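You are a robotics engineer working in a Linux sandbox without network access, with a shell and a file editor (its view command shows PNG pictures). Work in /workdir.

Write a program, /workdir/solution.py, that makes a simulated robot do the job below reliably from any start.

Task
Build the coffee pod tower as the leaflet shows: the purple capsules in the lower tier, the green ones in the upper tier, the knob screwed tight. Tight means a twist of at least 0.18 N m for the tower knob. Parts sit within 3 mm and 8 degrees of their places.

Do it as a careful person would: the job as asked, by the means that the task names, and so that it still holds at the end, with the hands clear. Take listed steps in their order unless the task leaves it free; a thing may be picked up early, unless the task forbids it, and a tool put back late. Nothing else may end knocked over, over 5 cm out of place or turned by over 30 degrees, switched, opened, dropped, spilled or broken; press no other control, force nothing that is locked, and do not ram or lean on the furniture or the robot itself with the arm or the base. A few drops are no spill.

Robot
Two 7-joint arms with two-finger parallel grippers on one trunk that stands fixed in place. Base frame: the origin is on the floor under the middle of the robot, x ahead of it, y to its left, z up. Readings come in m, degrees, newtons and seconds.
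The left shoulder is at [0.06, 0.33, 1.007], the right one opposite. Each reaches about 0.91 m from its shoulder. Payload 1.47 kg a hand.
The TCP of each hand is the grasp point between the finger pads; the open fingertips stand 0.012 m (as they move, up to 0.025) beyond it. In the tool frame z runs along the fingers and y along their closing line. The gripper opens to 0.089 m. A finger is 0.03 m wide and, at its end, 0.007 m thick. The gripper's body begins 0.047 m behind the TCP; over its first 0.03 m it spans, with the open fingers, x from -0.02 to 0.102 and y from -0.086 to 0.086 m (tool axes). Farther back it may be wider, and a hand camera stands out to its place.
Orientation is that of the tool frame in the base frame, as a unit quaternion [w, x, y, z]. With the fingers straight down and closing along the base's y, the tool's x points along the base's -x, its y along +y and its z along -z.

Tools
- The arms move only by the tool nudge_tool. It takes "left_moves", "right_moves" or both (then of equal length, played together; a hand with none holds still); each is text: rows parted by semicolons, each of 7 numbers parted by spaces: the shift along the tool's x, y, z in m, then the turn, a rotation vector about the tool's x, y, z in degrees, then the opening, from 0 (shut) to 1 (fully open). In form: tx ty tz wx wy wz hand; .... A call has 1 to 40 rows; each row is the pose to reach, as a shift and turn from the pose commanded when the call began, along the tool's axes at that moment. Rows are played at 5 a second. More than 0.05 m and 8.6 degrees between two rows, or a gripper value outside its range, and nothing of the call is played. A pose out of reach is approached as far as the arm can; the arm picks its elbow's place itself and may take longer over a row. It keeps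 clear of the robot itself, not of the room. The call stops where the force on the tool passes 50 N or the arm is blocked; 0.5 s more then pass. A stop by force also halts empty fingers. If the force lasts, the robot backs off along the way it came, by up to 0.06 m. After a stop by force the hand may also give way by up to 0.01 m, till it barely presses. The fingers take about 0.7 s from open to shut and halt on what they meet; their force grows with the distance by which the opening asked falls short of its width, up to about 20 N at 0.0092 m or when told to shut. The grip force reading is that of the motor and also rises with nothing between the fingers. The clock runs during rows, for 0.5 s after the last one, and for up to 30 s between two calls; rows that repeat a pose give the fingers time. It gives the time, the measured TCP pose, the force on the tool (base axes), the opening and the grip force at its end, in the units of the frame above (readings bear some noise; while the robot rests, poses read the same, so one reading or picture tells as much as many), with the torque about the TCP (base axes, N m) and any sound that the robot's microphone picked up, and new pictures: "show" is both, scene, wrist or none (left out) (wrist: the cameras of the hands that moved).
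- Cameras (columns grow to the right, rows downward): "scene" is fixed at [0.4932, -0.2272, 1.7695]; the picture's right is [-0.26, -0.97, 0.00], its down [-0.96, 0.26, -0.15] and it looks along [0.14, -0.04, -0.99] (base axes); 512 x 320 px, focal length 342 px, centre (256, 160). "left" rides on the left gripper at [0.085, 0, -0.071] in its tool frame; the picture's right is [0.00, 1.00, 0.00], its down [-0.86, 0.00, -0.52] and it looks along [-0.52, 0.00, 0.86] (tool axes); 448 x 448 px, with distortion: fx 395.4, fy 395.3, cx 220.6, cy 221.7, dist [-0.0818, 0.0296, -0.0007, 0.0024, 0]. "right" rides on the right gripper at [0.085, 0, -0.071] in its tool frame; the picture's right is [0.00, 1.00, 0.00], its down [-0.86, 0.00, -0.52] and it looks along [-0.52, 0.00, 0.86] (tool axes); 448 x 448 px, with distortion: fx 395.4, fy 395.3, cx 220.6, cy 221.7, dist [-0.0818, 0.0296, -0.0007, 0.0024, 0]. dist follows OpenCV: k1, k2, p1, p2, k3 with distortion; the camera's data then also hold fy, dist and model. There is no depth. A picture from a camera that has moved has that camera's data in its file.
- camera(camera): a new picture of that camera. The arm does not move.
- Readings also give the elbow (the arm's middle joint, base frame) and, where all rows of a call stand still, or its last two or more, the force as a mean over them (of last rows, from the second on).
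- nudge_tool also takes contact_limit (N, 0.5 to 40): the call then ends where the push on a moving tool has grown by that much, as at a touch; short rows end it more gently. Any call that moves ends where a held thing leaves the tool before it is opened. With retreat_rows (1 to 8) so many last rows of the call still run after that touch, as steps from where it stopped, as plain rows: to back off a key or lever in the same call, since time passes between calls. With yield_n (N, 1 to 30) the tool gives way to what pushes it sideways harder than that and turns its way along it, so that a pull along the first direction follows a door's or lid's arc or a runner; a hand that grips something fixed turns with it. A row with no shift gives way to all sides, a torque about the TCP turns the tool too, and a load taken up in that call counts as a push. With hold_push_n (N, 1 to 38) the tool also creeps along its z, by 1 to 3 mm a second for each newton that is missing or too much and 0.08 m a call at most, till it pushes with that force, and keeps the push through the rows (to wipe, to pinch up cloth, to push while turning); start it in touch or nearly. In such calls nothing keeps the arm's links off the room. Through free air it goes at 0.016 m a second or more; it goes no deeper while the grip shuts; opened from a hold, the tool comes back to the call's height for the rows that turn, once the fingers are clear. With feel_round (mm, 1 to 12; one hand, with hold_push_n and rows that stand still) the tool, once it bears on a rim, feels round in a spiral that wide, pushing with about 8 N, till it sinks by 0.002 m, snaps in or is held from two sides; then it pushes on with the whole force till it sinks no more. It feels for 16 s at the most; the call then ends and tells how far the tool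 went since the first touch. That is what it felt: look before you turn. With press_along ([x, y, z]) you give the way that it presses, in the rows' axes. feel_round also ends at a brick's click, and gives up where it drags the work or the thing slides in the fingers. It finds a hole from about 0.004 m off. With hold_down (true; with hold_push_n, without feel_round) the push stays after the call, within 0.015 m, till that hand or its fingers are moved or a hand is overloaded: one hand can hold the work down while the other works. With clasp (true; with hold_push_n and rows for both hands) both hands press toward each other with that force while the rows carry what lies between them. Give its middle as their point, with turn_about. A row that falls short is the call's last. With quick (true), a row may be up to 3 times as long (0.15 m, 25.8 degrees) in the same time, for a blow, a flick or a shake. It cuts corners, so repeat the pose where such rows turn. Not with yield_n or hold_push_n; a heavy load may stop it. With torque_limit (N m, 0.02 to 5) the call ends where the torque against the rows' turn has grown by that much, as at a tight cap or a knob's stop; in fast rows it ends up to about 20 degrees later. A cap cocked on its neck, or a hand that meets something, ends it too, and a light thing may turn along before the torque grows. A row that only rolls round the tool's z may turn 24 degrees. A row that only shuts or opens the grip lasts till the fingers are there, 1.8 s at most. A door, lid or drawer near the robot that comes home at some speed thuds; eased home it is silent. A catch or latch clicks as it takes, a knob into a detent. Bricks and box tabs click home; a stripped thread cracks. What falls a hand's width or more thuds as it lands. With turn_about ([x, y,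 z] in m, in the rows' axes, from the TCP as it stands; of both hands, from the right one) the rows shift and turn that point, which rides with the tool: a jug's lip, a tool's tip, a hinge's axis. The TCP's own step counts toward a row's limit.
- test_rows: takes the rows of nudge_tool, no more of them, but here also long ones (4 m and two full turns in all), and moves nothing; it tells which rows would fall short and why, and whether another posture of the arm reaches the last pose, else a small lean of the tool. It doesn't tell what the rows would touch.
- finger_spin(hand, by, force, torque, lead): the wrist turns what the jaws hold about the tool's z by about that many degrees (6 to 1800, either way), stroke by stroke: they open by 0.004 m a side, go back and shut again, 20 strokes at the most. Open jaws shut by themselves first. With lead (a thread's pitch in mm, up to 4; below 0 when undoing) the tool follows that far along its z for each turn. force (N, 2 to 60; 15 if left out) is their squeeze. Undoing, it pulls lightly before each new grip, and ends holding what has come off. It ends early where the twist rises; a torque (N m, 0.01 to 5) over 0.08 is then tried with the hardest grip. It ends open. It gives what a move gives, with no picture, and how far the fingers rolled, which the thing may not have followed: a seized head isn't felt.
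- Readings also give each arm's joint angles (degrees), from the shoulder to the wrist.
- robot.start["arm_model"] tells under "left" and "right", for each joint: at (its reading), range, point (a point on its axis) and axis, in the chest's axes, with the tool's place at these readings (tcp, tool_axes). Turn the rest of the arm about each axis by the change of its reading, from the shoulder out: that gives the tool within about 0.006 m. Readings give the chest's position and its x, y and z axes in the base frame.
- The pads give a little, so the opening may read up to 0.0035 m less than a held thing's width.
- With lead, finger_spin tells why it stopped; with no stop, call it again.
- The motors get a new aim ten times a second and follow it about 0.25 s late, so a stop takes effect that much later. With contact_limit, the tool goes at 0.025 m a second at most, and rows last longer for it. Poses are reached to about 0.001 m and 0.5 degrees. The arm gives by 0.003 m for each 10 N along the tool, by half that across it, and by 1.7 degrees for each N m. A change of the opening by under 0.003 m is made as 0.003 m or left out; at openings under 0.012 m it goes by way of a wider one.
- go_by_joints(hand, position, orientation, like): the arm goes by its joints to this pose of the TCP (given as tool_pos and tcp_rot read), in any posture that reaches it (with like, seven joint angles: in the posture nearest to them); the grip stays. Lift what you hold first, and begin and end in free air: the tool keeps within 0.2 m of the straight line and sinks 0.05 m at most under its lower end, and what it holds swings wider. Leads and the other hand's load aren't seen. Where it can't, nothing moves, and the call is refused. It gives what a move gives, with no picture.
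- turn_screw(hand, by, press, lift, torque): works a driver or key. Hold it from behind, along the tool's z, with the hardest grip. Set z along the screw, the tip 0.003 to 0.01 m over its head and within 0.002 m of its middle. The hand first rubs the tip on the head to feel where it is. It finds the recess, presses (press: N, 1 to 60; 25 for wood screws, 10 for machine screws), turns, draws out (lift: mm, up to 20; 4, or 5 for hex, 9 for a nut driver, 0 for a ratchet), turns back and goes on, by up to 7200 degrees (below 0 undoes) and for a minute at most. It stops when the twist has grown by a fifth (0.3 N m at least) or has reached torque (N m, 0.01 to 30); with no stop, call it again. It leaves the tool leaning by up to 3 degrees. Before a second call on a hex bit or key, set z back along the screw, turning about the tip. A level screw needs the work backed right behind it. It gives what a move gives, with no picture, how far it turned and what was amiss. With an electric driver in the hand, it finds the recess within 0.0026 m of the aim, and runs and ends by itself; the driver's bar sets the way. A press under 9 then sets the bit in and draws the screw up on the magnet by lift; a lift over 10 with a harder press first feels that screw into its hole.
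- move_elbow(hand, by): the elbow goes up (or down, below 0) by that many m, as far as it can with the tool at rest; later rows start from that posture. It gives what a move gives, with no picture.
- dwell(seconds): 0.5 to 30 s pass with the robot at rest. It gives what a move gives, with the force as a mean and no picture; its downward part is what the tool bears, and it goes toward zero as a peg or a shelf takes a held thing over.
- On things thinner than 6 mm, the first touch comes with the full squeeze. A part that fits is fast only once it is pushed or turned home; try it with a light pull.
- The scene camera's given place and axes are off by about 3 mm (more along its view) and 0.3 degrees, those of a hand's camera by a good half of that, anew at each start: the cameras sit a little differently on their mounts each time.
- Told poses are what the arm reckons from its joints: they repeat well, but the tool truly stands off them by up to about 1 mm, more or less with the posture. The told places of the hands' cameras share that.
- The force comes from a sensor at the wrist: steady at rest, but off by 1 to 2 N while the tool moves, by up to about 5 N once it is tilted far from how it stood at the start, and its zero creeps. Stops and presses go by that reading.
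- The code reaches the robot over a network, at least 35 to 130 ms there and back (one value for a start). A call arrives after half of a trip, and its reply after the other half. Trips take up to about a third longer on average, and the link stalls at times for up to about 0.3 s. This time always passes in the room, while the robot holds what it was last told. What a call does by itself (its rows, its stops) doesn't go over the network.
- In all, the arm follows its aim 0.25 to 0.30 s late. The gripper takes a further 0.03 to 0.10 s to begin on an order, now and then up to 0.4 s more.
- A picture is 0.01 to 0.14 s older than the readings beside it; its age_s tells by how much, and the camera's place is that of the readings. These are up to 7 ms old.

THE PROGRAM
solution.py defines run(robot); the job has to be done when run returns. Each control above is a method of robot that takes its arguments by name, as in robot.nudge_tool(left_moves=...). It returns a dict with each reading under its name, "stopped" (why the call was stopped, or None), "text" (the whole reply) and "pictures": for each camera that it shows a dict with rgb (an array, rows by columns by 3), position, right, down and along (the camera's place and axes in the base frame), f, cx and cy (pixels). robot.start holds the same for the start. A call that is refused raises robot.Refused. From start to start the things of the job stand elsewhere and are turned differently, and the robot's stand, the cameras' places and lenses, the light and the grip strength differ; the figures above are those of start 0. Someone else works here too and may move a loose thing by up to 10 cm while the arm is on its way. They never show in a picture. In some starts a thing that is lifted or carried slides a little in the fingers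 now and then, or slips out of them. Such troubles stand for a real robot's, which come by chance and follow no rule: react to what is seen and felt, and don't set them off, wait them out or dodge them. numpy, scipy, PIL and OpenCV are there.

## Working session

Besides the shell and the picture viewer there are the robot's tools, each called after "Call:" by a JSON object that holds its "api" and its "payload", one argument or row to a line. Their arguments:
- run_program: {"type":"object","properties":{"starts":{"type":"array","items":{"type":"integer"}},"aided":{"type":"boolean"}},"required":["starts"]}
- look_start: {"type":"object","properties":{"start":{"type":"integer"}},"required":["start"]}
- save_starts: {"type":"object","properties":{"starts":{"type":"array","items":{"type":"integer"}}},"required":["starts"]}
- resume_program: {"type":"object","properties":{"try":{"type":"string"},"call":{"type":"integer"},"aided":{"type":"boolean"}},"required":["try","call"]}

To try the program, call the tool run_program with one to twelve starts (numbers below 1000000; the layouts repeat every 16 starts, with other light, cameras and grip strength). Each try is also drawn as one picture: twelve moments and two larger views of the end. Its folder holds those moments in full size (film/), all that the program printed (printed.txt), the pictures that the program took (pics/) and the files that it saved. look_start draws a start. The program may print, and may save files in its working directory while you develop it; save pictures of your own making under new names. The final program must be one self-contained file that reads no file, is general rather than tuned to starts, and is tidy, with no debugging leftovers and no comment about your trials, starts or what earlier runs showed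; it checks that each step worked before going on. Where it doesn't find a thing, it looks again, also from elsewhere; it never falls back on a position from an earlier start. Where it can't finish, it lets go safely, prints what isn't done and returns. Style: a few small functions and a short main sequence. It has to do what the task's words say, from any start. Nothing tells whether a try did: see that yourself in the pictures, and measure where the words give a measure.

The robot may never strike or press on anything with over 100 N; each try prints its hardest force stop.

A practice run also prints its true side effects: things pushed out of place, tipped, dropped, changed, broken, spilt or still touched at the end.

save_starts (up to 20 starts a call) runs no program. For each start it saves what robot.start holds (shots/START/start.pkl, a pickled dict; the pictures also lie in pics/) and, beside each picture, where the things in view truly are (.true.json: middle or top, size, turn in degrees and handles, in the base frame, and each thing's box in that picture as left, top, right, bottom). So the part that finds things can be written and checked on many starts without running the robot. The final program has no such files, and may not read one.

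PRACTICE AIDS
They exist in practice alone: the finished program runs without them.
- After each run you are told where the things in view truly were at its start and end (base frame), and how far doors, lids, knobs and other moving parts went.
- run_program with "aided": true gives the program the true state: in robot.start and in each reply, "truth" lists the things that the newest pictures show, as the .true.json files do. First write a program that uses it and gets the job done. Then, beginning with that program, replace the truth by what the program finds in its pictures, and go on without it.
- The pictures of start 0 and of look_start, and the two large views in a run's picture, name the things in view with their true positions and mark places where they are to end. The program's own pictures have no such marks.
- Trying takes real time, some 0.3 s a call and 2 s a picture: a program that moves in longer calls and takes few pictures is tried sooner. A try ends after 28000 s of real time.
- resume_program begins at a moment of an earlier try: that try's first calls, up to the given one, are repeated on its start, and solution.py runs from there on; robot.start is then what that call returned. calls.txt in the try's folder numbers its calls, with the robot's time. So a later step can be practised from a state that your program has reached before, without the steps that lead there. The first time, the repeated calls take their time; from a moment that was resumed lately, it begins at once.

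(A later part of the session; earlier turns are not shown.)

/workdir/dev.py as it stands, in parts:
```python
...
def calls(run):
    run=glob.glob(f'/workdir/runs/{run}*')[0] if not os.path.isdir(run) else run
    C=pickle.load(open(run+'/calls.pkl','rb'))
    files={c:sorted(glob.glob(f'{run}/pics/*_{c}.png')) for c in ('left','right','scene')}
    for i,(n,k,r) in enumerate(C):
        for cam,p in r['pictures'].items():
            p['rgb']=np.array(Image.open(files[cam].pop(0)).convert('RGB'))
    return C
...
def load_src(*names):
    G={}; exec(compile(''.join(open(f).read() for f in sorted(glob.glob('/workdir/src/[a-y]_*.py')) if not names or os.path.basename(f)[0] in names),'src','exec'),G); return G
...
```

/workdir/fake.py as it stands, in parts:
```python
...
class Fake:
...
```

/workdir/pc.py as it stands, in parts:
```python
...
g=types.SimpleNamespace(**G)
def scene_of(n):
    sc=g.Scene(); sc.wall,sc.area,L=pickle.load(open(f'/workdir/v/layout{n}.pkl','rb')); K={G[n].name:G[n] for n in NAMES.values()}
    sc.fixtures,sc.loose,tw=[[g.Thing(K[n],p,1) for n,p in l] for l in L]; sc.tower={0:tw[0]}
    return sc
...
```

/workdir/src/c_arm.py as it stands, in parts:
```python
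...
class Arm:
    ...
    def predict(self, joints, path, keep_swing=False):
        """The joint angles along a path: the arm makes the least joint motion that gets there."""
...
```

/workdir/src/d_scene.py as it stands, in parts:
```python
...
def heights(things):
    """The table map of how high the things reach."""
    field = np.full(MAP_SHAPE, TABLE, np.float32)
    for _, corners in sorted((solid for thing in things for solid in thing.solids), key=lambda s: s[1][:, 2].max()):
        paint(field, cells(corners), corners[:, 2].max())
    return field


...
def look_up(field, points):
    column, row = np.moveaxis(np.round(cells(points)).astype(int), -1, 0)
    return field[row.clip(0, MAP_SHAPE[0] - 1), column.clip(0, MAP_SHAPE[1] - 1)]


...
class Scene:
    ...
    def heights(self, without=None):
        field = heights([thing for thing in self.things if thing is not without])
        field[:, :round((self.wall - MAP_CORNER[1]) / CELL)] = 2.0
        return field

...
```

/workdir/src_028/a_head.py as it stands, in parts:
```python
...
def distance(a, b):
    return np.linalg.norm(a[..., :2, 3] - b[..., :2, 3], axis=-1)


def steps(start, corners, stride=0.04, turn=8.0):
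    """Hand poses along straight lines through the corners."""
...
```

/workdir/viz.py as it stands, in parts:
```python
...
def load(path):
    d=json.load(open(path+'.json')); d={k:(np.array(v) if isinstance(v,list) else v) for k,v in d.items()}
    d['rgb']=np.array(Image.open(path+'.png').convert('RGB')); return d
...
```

```bash
cd /workdir && ls runs | tail -30; ls runs/031_start112; head -c 9000 runs/031_start112/log.txt
```

```text
028_start22
028_start23
028_start25
028_start26
029_start100
029_start101
029_start102
029_start103
029_start104
029_start105
029_start106
029_start107
029_start108
029_start109
029_start110
029_start111
030_start105
030_start107
031_start112
031_start113
031_start114
031_start115
031_start117
031_start118
031_start119
031_start120
031_start122
031_start123
031_start126
031_start135
calls.pkl
calls.txt
film
film.png
log.txt
pics
printed.txt
solution.py
#1 nudge 1 t 0.8 [0.3899, -0.0459, 1.048] [38, 4, 11, 99, -1, 77, -131] ey 0.278 F 0.0 w 0.0889 
#2 nudge 21 t 5.8 [0.4413, 0.391, 1.0785] [0, -18, -8, 117, -2, 81, -22] ey 0.3371 F 0.2 w 0.0889 
#3 nudge 5 t 7.5 [0.4007, 0.4197, 1.0789] [-4, -25, -8, 122, -4, 82, -11] ey 0.3322 F 0.1 w 0.0889 
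#4 move_ right -0.026 t 8.8 [0.4579, -0.4281, 1.0857] [-89, -31, 57, 110, 26, 88, 143] ey -0.2012 F 0.0 w 0.0889 
#5 nudge 18 t 13.1 [0.4274, -0.2493, 1.1002] [-48, -47, 56, 121, 6, 78, 71] ey -0.156 F -0.6 w 0.0889 
#6 move_ right 0.037 t 14.2 [0.4274, -0.2488, 1.1006] [-35, -35, 51, 121, -7, 78, 82] ey -0.2149 F -0.4 w 0.0889 
#7 nudge 2 t 15.3 [0.42, -0.2501, 1.0999] [-35, -39, 53, 123, -10, 77, 84] ey -0.2039 F -0.6 w 0.0889 
#8 nudge 2 t 16.4 [0.42, -0.2502, 1.0998] [-35, -39, 53, 123, -10, 77, 84] ey -0.2039 F -0.3 w 0.0889 
#9 camera right
#10 nudge 6 t 18.5 [0.5795, -0.2498, 1.0998] [-45, -18, 60, 118, -28, 48, 71] ey -0.251 F -0.3 w 0.0889 
#11 camera right
#12 move_ right -0.03 t 20.0 [0.5796, -0.2496, 1.0995] [-61, -32, 69, 119, -6, 44, 56] ey -0.183 F -0.5 w 0.0889 
#13 nudge 4 t 21.5 [0.6068, -0.1821, 1.1005] [-50, -19, 65, 119, -7, 32, 37] ey -0.244 F -0.2 w 0.0889 
#14 move_ right -0.03 t 22.9 [0.6069, -0.1827, 1.1002] [-62, -32, 72, 119, 18, 34, 19] ey -0.1831 F -0.3 w 0.0889 
#15 nudge 3 t 24.2 [0.6198, -0.1505, 1.1002] [-62, -22, 76, 116, 16, 31, 10] ey -0.2219 F 0.2 w 0.0889 
#16 camera right
#17 move_ right -0.024 t 25.6 [0.6199, -0.1504, 1.1002] [-68, -32, 78, 114, 34, 36, -3] ey -0.1762 F 0.1 w 0.0889 
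#18 nudge 6 t 27.6 [0.5788, 0.0199, 1.101] [-70, -29, 92, 102, 34, 44, -6] ey -0.176 F 0.2 w 0.0889 
#19 camera right
#20 nudge 5 t 29.5 [0.4203, 0.0195, 1.1004] [-26, -38, 57, 122, 39, 52, -13] ey -0.2209 F 0.0 w 0.0889 
#21 camera right
#22 nudge 6 t 31.5 [0.4192, -0.1801, 1.1] [-29, -56, 40, 138, 34, 60, -4] ey -0.1951 F 0.3 w 0.0889 
#23 camera right
#24 move_ right 0.036 t 33.4 [0.4191, -0.1804, 1.0997] [-13, -47, 31, 140, 18, 53, 9] ey -0.263 F 0.0 w 0.0889 
#25 nudge 4 t 35.1 [0.4709, -0.1922, 1.0763] [-25, -24, 39, 120, 9, 68, 26] ey -0.2668 F 0.2 w 0.0889 
#26 move_ right -0.027 t 36.4 [0.471, -0.192, 1.0763] [-46, -34, 53, 119, 24, 72, 14] ey -0.2011 F -0.1 w 0.0889 
#27 nudge 13 t 39.7 [0.7184, -0.2823, 0.9401] [-146, -56, 117, 60, 47, 87, 80] ey -0.2241 F 0.0 w 0.0889 
#28 move_ right 0.015 t 40.8 [0.7182, -0.2824, 0.9397] [-149, -51, 129, 60, 38, 84, 83] ey -0.2381 F 0.1 w 0.0889 
#29 nudge 3 t 42.1 [0.719, -0.2816, 0.8901] [-147, -54, 128, 66, 40, 77, 82] ey -0.2261 F 0.2 w 0.0889 
#30 camera right
#31 nudge 10 t 45.0 [0.7181, -0.2824, 0.8905] [-152, -49, 140, 67, 31, 74, 20] ey -0.2442 F 0.0 w 0.0889 
#32 camera right
#33 nudge 10 t 47.8 [0.7185, -0.2821, 0.889] [-153, -48, 142, 68, 29, 73, -44] ey -0.247 F -0.1 w 0.0889 
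#34 camera right
#35 nudge 10 t 50.7 [0.7184, -0.2819, 0.8911] [-153, -48, 141, 68, 30, 73, -109] ey -0.246 F 0.1 w 0.0889 
#36 camera right
  base [ 0.7189 -0.2821  0.74  ] 3.3318783721760803 0.27663246641999056 mount [-0.3595  0.2984 -3.7562] [np.float64(0.08), np.float64(0.07), np.float64(0.06), np.float64(0.1)]
FAILED the base is not where it was seen
#37 nudge 3 t 52.7 [0.7186, -0.2819, 0.9395] [-154, -47, 140, 61, 29, 80, -108] ey -0.2531 F 0.2 w 0.0889 
#38 nudge 8 t 55.0 [0.5842, -0.2679, 1.0047] [-120, -18, 118, 98, 17, 74, -58] ey -0.252 F -0.1 w 0.0889 
#39 move_ right -0.028 t 56.3 [0.5844, -0.2676, 1.0052] [-110, -32, 99, 97, 33, 80, -69] ey -0.1928 F 0.0 w 0.0889 
#40 nudge 8 t 58.6 [0.4259, -0.254, 1.0797] [-71, -49, 53, 116, 38, 97, -25] ey -0.127 F 0.0 w 0.0889 
#41 move_ right 0.045 t 59.8 [0.4259, -0.2545, 1.0797] [-54, -35, 48, 117, 25, 88, -13] ey -0.196 F -0.1 w 0.0889 
#42 nudge 2 t 60.9 [0.3998, -0.2591, 1.0798] [-50, -40, 43, 122, 26, 90, -14] ey -0.185 F 0.2 w 0.0889 
#43 nudge 1 t 61.8 [0.4006, 0.4198, 1.0791] [-4, -25, -8, 122, -3, 82, -12] ey 0.3322 F 0.0 w 0.0889 
#44 nudge 2 t 63.1 [0.3997, 0.4196, 1.0804] [-4, -25, -8, 122, -3, 83, -12] ey 0.3319 F -0.1 w 0.0889 
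#45 nudge 8 t 65.4 [0.4477, -0.232, 1.1068] [-63, -44, 54, 112, 30, 89, 30] ey -0.15 F -0.2 w 0.0889 
#46 move_ right 0.031 t 66.5 [0.4477, -0.2318, 1.1067] [-52, -35, 50, 113, 21, 85, 37] ey -0.193 F 0.0 w 0.0889 
#47 nudge 5 t 68.2 [0.4438, -0.217, 1.1303] [-65, -42, 60, 103, 21, 95, 72] ey -0.1531 F -0.2 w 0.0889 
#48 move_ right 0.03 t 69.4 [0.4438, -0.2177, 1.1301] [-54, -31, 58, 103, 11, 92, 81] ey -0.1999 F -0.2 w 0.0889 
#49 nudge 3 t 70.7 [0.4114, -0.2258, 1.1305] [-51, -45, 60, 110, 1, 90, 82] ey -0.1562 F -0.4 w 0.0889 
#50 move_ right 0.036 t 71.8 [0.4113, -0.2262, 1.1304] [-41, -34, 58, 110, -8, 91, 92] ey -0.2029 F -0.5 w 0.0889 
#51 nudge 2 t 72.9 [0.3995, -0.2298, 1.1303] [-41, -38, 60, 113, -12, 90, 93] ey -0.19 F -0.7 w 0.0889 
#52 nudge 2 t 74.0 [0.3995, -0.2297, 1.1294] [-41, -38, 60, 113, -11, 90, 93] ey -0.191 F -0.5 w 0.0889 
#53 camera right
#54 nudge 6 t 76.0 [0.5603, -0.2312, 1.1299] [-52, -22, 70, 111, -28, 61, 80] ey -0.2259 F -0.6 w 0.0889 
#55 camera right
#56 move_ right -0.02 t 77.3 [0.5601, -0.2313, 1.1299] [-58, -29, 71, 112, -20, 58, 74] ey -0.195 F -0.5 w 0.0889 
#57 nudge 5 t 79.0 [0.5935, -0.1466, 1.1304] [-42, -17, 62, 114, -20, 40, 52] ey -0.254 F -0.2 w 0.0889 
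#58 move_ right -0.03 t 80.3 [0.5934, -0.1468, 1.1303] [-56, -30, 70, 115, 5, 38, 35] ey -0.1909 F 0.1 w 0.0889 
#59 nudge 2 t 81.4 [0.6004, -0.1304, 1.1302] [-55, -26, 71, 115, 4, 35, 30] ey -0.2091 F -0.3 w 0.0889 
#60 camera right
#61 nudge 6 t 83.5 [0.5588, 0.0408, 1.1295] [-64, -21, 95, 101, 6, 41, 25] ey -0.211 F 0.1 w 0.0889 
#62 camera right
#63 move_ right -0.021 t 84.8 [0.5592, 0.0402, 1.1296] [-63, -29, 90, 101, 19, 43, 16] ey -0.1809 F 0.2 w 0.0889 
#64 nudge 5 t 86.5 [0.3996, 0.0406, 1.1304] [-19, -39, 56, 120, 26, 50, 10] ey -0.2347 F 0.1 w 0.0889 
#65 camera right
#66 nudge 7 t 88.8 [0.4007, -0.1605, 1.1306] [-21, -56, 39, 135, 22, 60, 18] ey -0.219 F 0.0 w 0.0889 
#67 camera right
#68 move_ right 0.039 t 90.7 [0.4011, -0.1606, 1.1302] [-6, -48, 31, 136, 5, 57, 31] ey -0.2842 F 0.1 w 0.0889 
#69 nudge 4 t 92.2 [0.4417, -0.165, 1.1159] [-12, -25, 32, 116, 5, 74, 35] ey -0.2861 F 0.3 w 0.0889 
#70 move_ right -0.024 t 93.6 [0.4418, -0.1649, 1.1147] [-35, -34, 46, 115, 18, 77, 23] ey -0.2239 F 0.1 w 0.0889 
#71 nudge 3 t 95.7 [0.5116, -0.206, 1.0677] [-56, -19, 66, 109, 10, 73, 46] ey -0.2409 F 0.2 w 0.0889 
#72 move_ right -0.024 t 96.8 [0.5118, -0.2059, 1.0678] [-67, -29, 70, 108, 21, 76, 38] ey -0.194 F 0.1 w 0.0889 
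#73 nudge 10 t 99.8 [0.759, -0.3145, 0.9405] [-169, -68, 126, 22, 50, 98, 91] ey -0.3201 F 0.3 w 0.0889 ['right hand out of reach, approached as far as the arm can: row 10 (row 10: the arm is stretched; short by 0.02 m and 0.0 degrees)']
FAILED the right hand fell short of its pose
#74 nudge 1 t 101.0 [0.7585, -0.3131, 0.9396] [-168, -67, 126, 25, 49, 97, 90] ey -0.3121 F 0.2 w 0.0889 
#75 nudge 19 t 106.4 [0.4022, -0.262, 1.0816] [-112, 36, 139, 121, -22, 88, 34] ey -0.475 F 0.4 w 0.0889 
#76 nudge 1 t 107.3 [0.3999, 0.4199, 1.0804] [-4, -25, -8, 122, -4, 83, -11] ey 0.3321 F 0.1 w 0.0889 
#77 nudge 2 t 108.4 [0.3999, 0.4201, 1.0804] [-4, -25, -8, 122, -3, 83, -11] ey 0.3318 F 0.0 w 0.0889 
#78 nudge 15 t 112.1 [0.3996, -0.2497, 1.1397] [-109, 28, 159, 120, -49, 103, 112] ey -0.4249 F -0.5 w 0.0889 
#79 nudge 2 t 113.2 [0.3998, -0.2496, 1.1397] [-107, 28, 157, 120, -49, 104, 112] ey -0.425 F -0.3 w 0.0889 
#80 camera right
#81 nudge 6 t 115.3 [0.5595, -0.2498, 1.1399] [-102, 24, 136, 118, -64, 70, 84] ey -0.42 F -0.1 w 0.0889 
#82 camera right
#83 nudge 7 t 117.6 [0.6002, -0.1494, 1.1396] [-84, 26, 117, 114, -53, 46, 46] ey -0.4331 F 0.2 w 0.0889 
#84 camera right
#85 nudge 6 t 119.8 [0.5597, 0.0195, 1.1412] [-49, 18, 96, 103, -37, 46, 31] ey -0.3609 F 0.4 w 0.0889 
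#86 camera right
#87 nudge 5 t 121.7 [0.3998, 0.0194, 1.14] [-71, 35, 134, 120, -44, 59, 39] ey -0.448 F 0.5 w 0.0889 
#88 camera right
#89 nudge 6 t 124.0 [0.3988, -0.1188, 1.1417] [-91, 50, 148, 131, -49, 72, 52] ey -0.5261 F 0.1 w 0.0889 ['the right forearm leant on something, up to 40 N', 'hardest press of base, trunk or arm so far: 33 N', 'stops so far: 1', 'stopped in row 6 (right hand): the arm was blocked (forearm on something outside); the commanded pose is now the measured one']
FAILED stopped in row 6 (right hand): the arm was blocked (forearm on something outside); the commanded pose is now the measured one
#90 nudge 1 t 125.4 [0.3984, -0.1193, 1.142] [-92, 49, 149, 132, -49, 71, 52] ey -0.524 F 0.3 w 0.0889 ['the right forearm leant on something, up to 51 N', 'hardest press of base, trunk or arm so far: 33 N', 'stops so far: 1']
#91 nudge 10 t 128.8 [0.4203, -0.2542, 1.0818] [-98, 40, 131, 118, -29, 91, 40] ey -0.4951 F 0.3 w 0.0889 ['the right forearm leant on something, up to 31 N', 'hardest press of base, trunk or arm so far: 33 N', 'stops so far: 2', 'stopped in row 10 (right hand): the arm was blocked (forearm on something outside); the commanded pose is now the measured one']
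FAILED stopped
```

```bash
cd /workdir && cat dev.py; cat > bs.py <<'EOF'
from dev import *
import pickle,types
G=load_src(); g=types.SimpleNamespace(**G)
sh=np.array([0.06,-0.33]); shl=np.array([0.06,0.33])
for n in range(16):
    wall,area,L=pickle.load(open(f'v/layout{n}.pkl','rb'))
    b=L[2][0][1][:2,3]
    print(n,'wall %.3f'%wall,'base',b.round(3),'dist %.3f'%np.linalg.norm(b-sh),'left %.3f'%np.linalg.norm(b-shl),'to wall %.3f'%(b[1]-wall),[(k,p[:2,3].round(2).tolist()) for k,p in L[0]], 'parts x %.2f-%.2f y %.2f %.2f'%(min(p[0,3] for k,p in L[1]),max(p[0,3] for k,p in L[1]),min(p[1,3] for k,p in L[1]),max(p[1,3] for k,p in L[1])))
EOF
python3 bs.py
```

```text
import pickle,glob,os,numpy as np,cv2
from PIL import Image
np.set_printoptions(precision=4,suppress=True,linewidth=200)
def calls(run):
    run=glob.glob(f'/workdir/runs/{run}*')[0] if not os.path.isdir(run) else run
    C=pickle.load(open(run+'/calls.pkl','rb'))
    files={c:sorted(glob.glob(f'{run}/pics/*_{c}.png')) for c in ('left','right','scene')}
    for i,(n,k,r) in enumerate(C):
        for cam,p in r['pictures'].items():
            p['rgb']=np.array(Image.open(files[cam].pop(0)).convert('RGB'))
    return C
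def shots(run):
    out=[]; last={}
    for i,(n,k,r) in enumerate(calls(run)):
        last={**last,**r,'call':i}
        if n=='camera': out.append(last)
    return out
def truth(replies):
    out=[]
    for r in replies:
        for t in r.get('truth',[]):
            if not any(o['name']==t['name'] and o['centre']==t['centre'] for o in out): out.append(t)
    return out
def sheet(ims,name,cols):
    h=max(i.shape[0] for i in ims); w=max(i.shape[1] for i in ims)
    W=np.zeros((h*((len(ims)+cols-1)//cols),w*cols,3),np.uint8)
    for k,i in enumerate(ims):
        if i.ndim==2: i=np.dstack([i]*3)
        W[k//cols*h:k//cols*h+i.shape[0],k%cols*w:k%cols*w+i.shape[1]]=i
    Image.fromarray(W).save('/workdir/v/'+name)
def load_src(*names):
    G={}; exec(compile(''.join(open(f).read() for f in sorted(glob.glob('/workdir/src/[a-y]_*.py')) if not names or os.path.basename(f)[0] in names),'src','exec'),G); return G
RUNS=['011_start2','011_start4']+[f'012_start{s}' for s in (0,5,6,7,9,13,15)]
import types
def view(G,r,arm=None,cam='right',w=None):
    rob=types.SimpleNamespace(start={**START,**r},camera=lambda camera:r)
    A=G['Arm'](rob,cam)
    if w: A.width=w
    v=G['View'](A)
    if arm is not None: v.arm=arm
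    return v
START=pickle.load(open('/workdir/shots/0/start.pkl','rb'))
def views(G,S):
    V=[view(G,r,cam=next(iter(r['pictures']))) for r in S]
    for v in V:
        if v.arm.side=='right': v.arm=V[0].arm
    return V
NAMES={'base':'BASE','tier':'TIER','purple':'PURPLE','green':'GREEN','spacer':'SPACER','knob':'KNOB','tower leaflet':'LEAFLET','feeder':'FEEDER'}
def overlay(G,v,things,size=400,pad=12,gamma=1):
    P,N,St=G['outline'](v,G['back_to_front'](v,things)); uv=v.project(P)
    allp=v.project(np.vstack([c for t in things for _,c in t.solids])).clip(0,448)
    m=(allp.min(0)+allp.max(0))/2; h=(allp.max(0)-allp.min(0)).max()/2+pad; S=size/2/h
    im=cv2.warpAffine((255*(v.rgb.clip(0,255)/255)**gamma).astype(np.uint8),np.array([[S,0,(h-m[0])*S],[0,S,(h-m[1])*S]]),(size,size),flags=cv2.INTER_CUBIC)
    if len(P):
        off,w=G['find_edges'](v,uv,N,St,3)
        for p,o,ww in zip((uv-m+h)*S,off,w): cv2.circle(im,tuple(np.round(p*16).astype(int)),20,(0,255,0) if abs(o)<1.2 and ww>0.5 else (255,0,0),-1,cv2.LINE_AA,4)
    return im
def calibrated(G,run):
    S=shots(run); V=views(G,S); T=truth(S); Thing,fit,BASE,frame,UP=(G[k] for k in('Thing','fit','BASE','frame','UP'))
    b=Thing(BASE,G['candidates'](V[:6],BASE)[0][1]); ms=(0.002,0.002,0.002,0.2,0.2,0.2)
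    b=fit(V,[b],(0.01,0.01,0,0,0,0),mount_spread=ms)[0]
    b=max([fit(V[6:],[Thing(BASE,b.pose@frame(turn=UP*a))],(0.001,0.001,0,0,0,10),reaches=(3,3,2,2))[0] for a in range(0,90,15)],key=lambda t:t.support)
    return V,T,fit(V,[b],(0.01,0.01,0,0,0,5),reaches=(3,3,2,2),mount_spread=ms)[0]
0 wall -0.562 base [ 0.719 -0.282] dist 0.661 left 0.899 to wall 0.280 [('leaflet', [0.92, -0.25]), ('label feeder', [0.66, 0.06])] parts x 0.46-0.80 y -0.51 -0.04
1 wall -0.514 base [ 0.649 -0.24 ] dist 0.596 left 0.819 to wall 0.274 [('leaflet', [0.8, -0.13]), ('label feeder', [0.56, 0.11])] parts x 0.36-0.69 y -0.47 0.07
2 wall -0.512 base [ 0.554 -0.21 ] dist 0.508 left 0.732 to wall 0.302 [('leaflet', [0.75, -0.28]), ('label feeder', [0.51, 0.12])] parts x 0.33-0.66 y -0.44 0.08
3 wall -0.462 base [ 0.705 -0.192] dist 0.660 left 0.830 to wall 0.270 [('leaflet', [0.86, -0.22]), ('label feeder', [0.61, 0.16])] parts x 0.40-0.71 y -0.43 0.08
4 wall -0.464 base [ 0.693 -0.182] dist 0.650 left 0.814 to wall 0.282 [('leaflet', [0.82, -0.14]), ('label feeder', [0.56, 0.16])] parts x 0.35-0.66 y -0.41 0.10
5 wall -0.462 base [ 0.542 -0.202] dist 0.499 left 0.718 to wall 0.260 [('leaflet', [0.73, -0.08]), ('label feeder', [0.51, 0.17])] parts x 0.32-0.64 y -0.41 0.13
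6 wall -0.462 base [ 0.721 -0.188] dist 0.676 left 0.840 to wall 0.274 [('leaflet', [0.92, -0.17]), ('label feeder', [0.66, 0.17])] parts x 0.49-0.83 y -0.41 0.12
7 wall -0.562 base [ 0.629 -0.295] dist 0.570 left 0.845 to wall 0.267 [('leaflet', [0.72, -0.22]), ('label feeder', [0.51, 0.06])] parts x 0.35-0.65 y -0.54 -0.01
8 wall -0.464 base [ 0.616 -0.201] dist 0.571 left 0.769 to wall 0.263 [('leaflet', [0.75, -0.23]), ('label feeder', [0.51, 0.16])] parts x 0.32-0.65 y -0.42 0.11
9 wall -0.462 base [ 0.644 -0.183] dist 0.603 left 0.778 to wall 0.279 [('leaflet', [0.86, -0.15]), ('label feeder', [0.61, 0.16])] parts x 0.41-0.80 y -0.39 0.07
10 wall -0.514 base [ 0.529 -0.211] dist 0.484 left 0.716 to wall 0.303 [('leaflet', [0.82, -0.12]), ('label feeder', [0.56, 0.11])] parts x 0.37-0.68 y -0.47 0.06
11 wall -0.464 base [ 0.622 -0.209] dist 0.575 left 0.778 to wall 0.255 [('leaflet', [0.86, -0.18]), ('label feeder', [0.61, 0.16])] parts x 0.41-0.78 y -0.39 0.06
12 wall -0.512 base [ 0.566 -0.246] dist 0.513 left 0.767 to wall 0.266 [('leaflet', [0.81, -0.15]), ('label feeder', [0.56, 0.11])] parts x 0.35-0.74 y -0.47 0.06
13 wall -0.462 base [ 0.607 -0.149] dist 0.577 left 0.727 to wall 0.313 [('leaflet', [0.8, -0.15]), ('label feeder', [0.56, 0.16])] parts x 0.37-0.72 y -0.41 0.08
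14 wall -0.564 base [ 0.653 -0.269] dist 0.596 left 0.843 to wall 0.295 [('leaflet', [0.8, -0.32]), ('label feeder', [0.56, 0.06])] parts x 0.37-0.67 y -0.49 0.03
15 wall -0.462 base [ 0.687 -0.175] dist 0.646 left 0.805 to wall 0.287 [('leaflet', [0.88, -0.13]), ('label feeder', [0.61, 0.17])] parts x 0.40-0.74 y -0.39 0.06
```

```bash
cd /workdir && grep -n -B14 -A6 'FAILED' runs/031_start126/log.txt | cut -c1-330 | head -60; cat > me.py <<'EOF'
import pickle,glob,numpy as np
np.set_printoptions(precision=4,suppress=True,linewidth=200)
R=[]
for f in sorted(glob.glob('runs/03[01]*/calls.pkl')+glob.glob('runs/028*/calls.pkl')):
    C=pickle.load(open(f,'rb'))
    for i,(n,k,r) in enumerate(C):
        if n=='move_elbow':
            s=k['hand']; j=i-1
            while s+'_tool_pos' not in C[j][2]: j-=1
            a=np.array(C[j][2][s+'_tool_pos']); b=np.array(r[s+'_tool_pos'])
            R.append((np.linalg.norm(a-b),a[2],k['by'],f[5:-10],i,s))
R.sort(reverse=True)
print(len(R)); 
for r in R[:15]: print('%.4f z %.3f by %.3f'%r[:3],*r[3:])
z=np.array([r[1] for r in R]); print(np.histogram(z,[0.7,0.8,0.85,0.88,0.9,0.93,0.95,1.2]))
print('left',sum(r[5]=='left' for r in R))
EOF
python3 me.py
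```

```text
366-#250 move_ right -0.025 t 455.9 [0.6516, -0.2702, 0.9401] [-132, -38, 122, 86, 33, 74, -80] ey -0.2099 F -0.9 w 0.0296 ['head pan, tilt: [-23.6, 51.5]']
367-#251 nudge 2 t 456.9 [0.6515, -0.2704, 0.9402] [-132, -38, 122, 86, 33, 74, -80] ey -0.2099 F -1.0 w 0.0296 ['head pan, tilt: [-23.6, 51.5]']
368-#252 nudge 6 5 t 458.6 [0.652, -0.2704, 0.9193] [-133, -39, 123, 88, 35, 71, -81] ey -0.2068 F -0.5 w 0.0296 ['head pan, tilt: [-23.6, 51.5]']
369-#253 nudge 5 3 t 460.4 [0.6524, -0.2696, 0.9045] [-132, -40, 124, 90, 36, 69, -82] ey -0.204 F -4.1 w 0.0296 ['head pan, tilt: [-23.6, 51.5]', "stopped in row 5 (right hand): the force on the tool changed by as much as was asked; the commanded pose now lies on the row's line, as far along as the tool got"]
370-  gap 0.0006343010134675095
371-#254 nudge 15 3 1 t 464.0 [0.6531, -0.2693, 0.9037] [-124, -58, 101, 87, 58, 82, 64] ey -0.1481 F 2.5 w 0.0296 ['head pan, tilt: [-23.6, 51.5]']
372-  turned [  0.6531  -0.2693   0.9037 -89.8386  -0.486 ] 3.0
373-#255 nudge 2 t 464.9 [0.6531, -0.2693, 0.9037] [-124, -58, 101, 87, 58, 82, 64] ey -0.1479 F 0.4 w 0.0296 ['head pan, tilt: [-23.6, 51.5]']
374-#256 nudge 2 t 465.9 [0.6531, -0.2694, 0.9037] [-124, -58, 101, 87, 58, 83, 64] ey -0.1479 F -2.3 w 0.0296 ['head pan, tilt: [-23.6, 51.5]']
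375-#257 nudge 2 t 466.9 [0.6532, -0.2694, 0.9038] [-124, -58, 101, 87, 58, 83, 64] ey -0.1489 F -2.8 w 0.0296 ['head pan, tilt: [-23.6, 51.5]']
376-  pulled [  0.6532  -0.2694   0.9038 -89.6762  -0.567 ] -2.3
377-#258 nudge 1 t 467.8 [0.6523, -0.2699, 0.9054] [-124, -58, 101, 87, 58, 83, 64] ey -0.148 F -0.1 w 0.0432 ['head pan, tilt: [-23.6, 51.5]']
378-#259 move_ right 0.047 t 469.1 [0.6533, -0.2773, 0.9077] [-130, -44, 118, 88, 41, 73, 72] ey -0.191 F 1.7 w 0.0432 ['head pan, tilt: [-23.7, 51.5]']
379-#260 nudge 2 t 470.0 [0.6519, -0.2622, 0.9379] [-130, -43, 116, 85, 39, 77, 73] ey -0.1942 F -0.4 w 0.0432 ['head pan, tilt: [-23.6, 51.5]']
380:FAILED the right hand fell short of its pose
381-#261 nudge 2 t 471.0 [0.6516, -0.2625, 0.9389] [-129, -42, 116, 86, 39, 76, 73] ey -0.1931 F -0.3 w 0.0432 ['head pan, tilt: [-23.6, 51.5]']
382-#262 nudge 6 t 472.8 [0.5684, -0.2573, 0.9997] [-108, -20, 107, 102, 20, 73, 45] ey -0.236 F -0.2 w 0.0432 ['head pan, tilt: [-23.6, 51.5]']
383-#263 move_ right -0.025 t 473.8 [0.5688, -0.2574, 0.9992] [-104, -32, 95, 101, 33, 79, 37] ey -0.186 F 0.0 w 0.0432 ['head pan, tilt: [-23.6, 51.5]']
384-#264 nudge 10 t 476.4 [0.3995, -0.2595, 1.0803] [-51, -40, 43, 121, 26, 90, -15] ey -0.1841 F -0.3 w 0.0432 ['head pan, tilt: [-23.6, 51.5]']
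385-#265 nudge 1 t 477.2 [0.401, 0.4201, 1.0799] [-2, -25, -10, 122, -4, 82, -11] ey 0.336 F -0.3 w 0.0887 ['head pan, tilt: [-23.6, 51.5]']
386-#266 nudge 2 t 478.1 [0.4, 0.4203, 1.0798] [-2, -25, -10, 122, -4, 82, -11] ey 0.3361 F 0.1 w 0.0887 ['head pan, tilt: [-23.6, 51.5]']
1386
0.0078 z 0.905 by 0.047 031_start126 259 right
0.0027 z 0.890 by -0.018 028_start20 33 right
0.0024 z 1.080 by 0.041 028_start23 310 right
0.0022 z 1.003 by -0.025 031_start115 330 right
0.0018 z 1.071 by -0.026 028_start25 123 right
0.0018 z 0.941 by 0.053 030_start107 232 right
0.0017 z 0.941 by -0.029 028_start20 467 right
0.0016 z 0.941 by -0.033 031_start123 247 right
0.0016 z 1.009 by -0.030 028_start25 372 left
0.0016 z 0.940 by 0.057 031_start123 237 right
0.0015 z 0.941 by -0.015 028_start25 47 right
0.0015 z 1.130 by 0.038 028_start18 478 right
0.0015 z 1.101 by 0.036 028_start18 26 right
0.0015 z 0.940 by 0.056 028_start20 271 right
0.0015 z 0.940 by 0.051 031_start117 200 right
(array([ 19,  23,   7,  43,  20, 442, 832]), array([0.7 , 0.8 , 0.85, 0.88, 0.9 , 0.93, 0.95, 1.2 ]))
left 16
```

```bash
cd /workdir && cat > bs.py <<'EOF'
from dev import *
import pickle,types
from scipy import ndimage
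from pc import scene_of,G,g,Fake
for n in range(16):
    sc=scene_of(n); b=sc.tower[0]
    room=ndimage.distance_transform_edt(sc.heights(b)<g.TABLE+0.001)*g.CELL
    print(n,'room %.3f'%g.look_up(room,b.pose[:3,3]), sorted((round(float(g.distance(t.pose,b.pose)),3),t.kind.name[:3]) for t in sc.loose)[:3])
F=Fake(G,0); A=g.Arm(F,'right')
for z in (0.83,0.89,0.94,0.96):
    out=[]
    for d in (0.38,0.40,0.64,0.66,0.67,0.68,0.69,0.70,0.71):
        goal=np.array([0.06+d*np.cos(0.15),-0.33+d*np.sin(0.15),z,10,0]); q=A.predict(A.joints,g.steps(A.hand,[goal],0.02)+[goal]*5,True)[-1]; out.append((d,int(q[3])))
    print(z,out)
EOF
python3 bs.py
```

```text
0 room 0.115 [(0.134, 'spa'), (0.152, 'kno'), (0.184, 'pur')]
1 room 0.104 [(0.16, 'pur'), (0.18, 'tie'), (0.183, 'pur')]
2 room 0.086 [(0.11, 'gre'), (0.115, 'gre'), (0.13, 'spa')]
3 room 0.107 [(0.162, 'gre'), (0.166, 'tie'), (0.171, 'pur')]
4 room 0.114 [(0.186, 'tie'), (0.205, 'tie'), (0.24, 'pur')]
5 room 0.091 [(0.096, 'kno'), (0.165, 'gre'), (0.176, 'gre')]
6 room 0.090 [(0.115, 'gre'), (0.158, 'gre'), (0.16, 'gre')]
7 room 0.086 [(0.099, 'spa'), (0.142, 'tie'), (0.167, 'gre')]
8 room 0.098 [(0.15, 'spa'), (0.168, 'tie'), (0.18, 'tie')]
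9 room 0.096 [(0.125, 'pur'), (0.133, 'gre'), (0.149, 'kno')]
10 room 0.103 [(0.135, 'gre'), (0.135, 'pur'), (0.148, 'kno')]
11 room 0.104 [(0.142, 'gre'), (0.143, 'gre'), (0.172, 'pur')]
12 room 0.096 [(0.122, 'pur'), (0.154, 'pur'), (0.171, 'gre')]
13 room 0.088 [(0.113, 'gre'), (0.115, 'pur'), (0.144, 'pur')]
14 room 0.102 [(0.126, 'pur'), (0.17, 'tie'), (0.202, 'gre')]
15 room 0.097 [(0.151, 'gre'), (0.163, 'spa'), (0.163, 'tie')]
0.83 [(0.38, 142), (0.4, 138), (0.64, 78), (0.66, 70), (0.67, 66), (0.68, 61), (0.69, 56), (0.7, 50), (0.71, 42)]
0.89 [(0.38, 139), (0.4, 135), (0.64, 74), (0.66, 66), (0.67, 62), (0.68, 56), (0.69, 50), (0.7, 42), (0.71, 28)]
0.94 [(0.38, 135), (0.4, 131), (0.64, 69), (0.66, 60), (0.67, 55), (0.68, 48), (0.69, 40), (0.7, 22), (0.71, 126)]
0.96 [(0.38, 133), (0.4, 129), (0.64, 66), (0.66, 57), (0.67, 51), (0.68, 43), (0.69, 32), (0.7, 17), (0.71, 5)]
```

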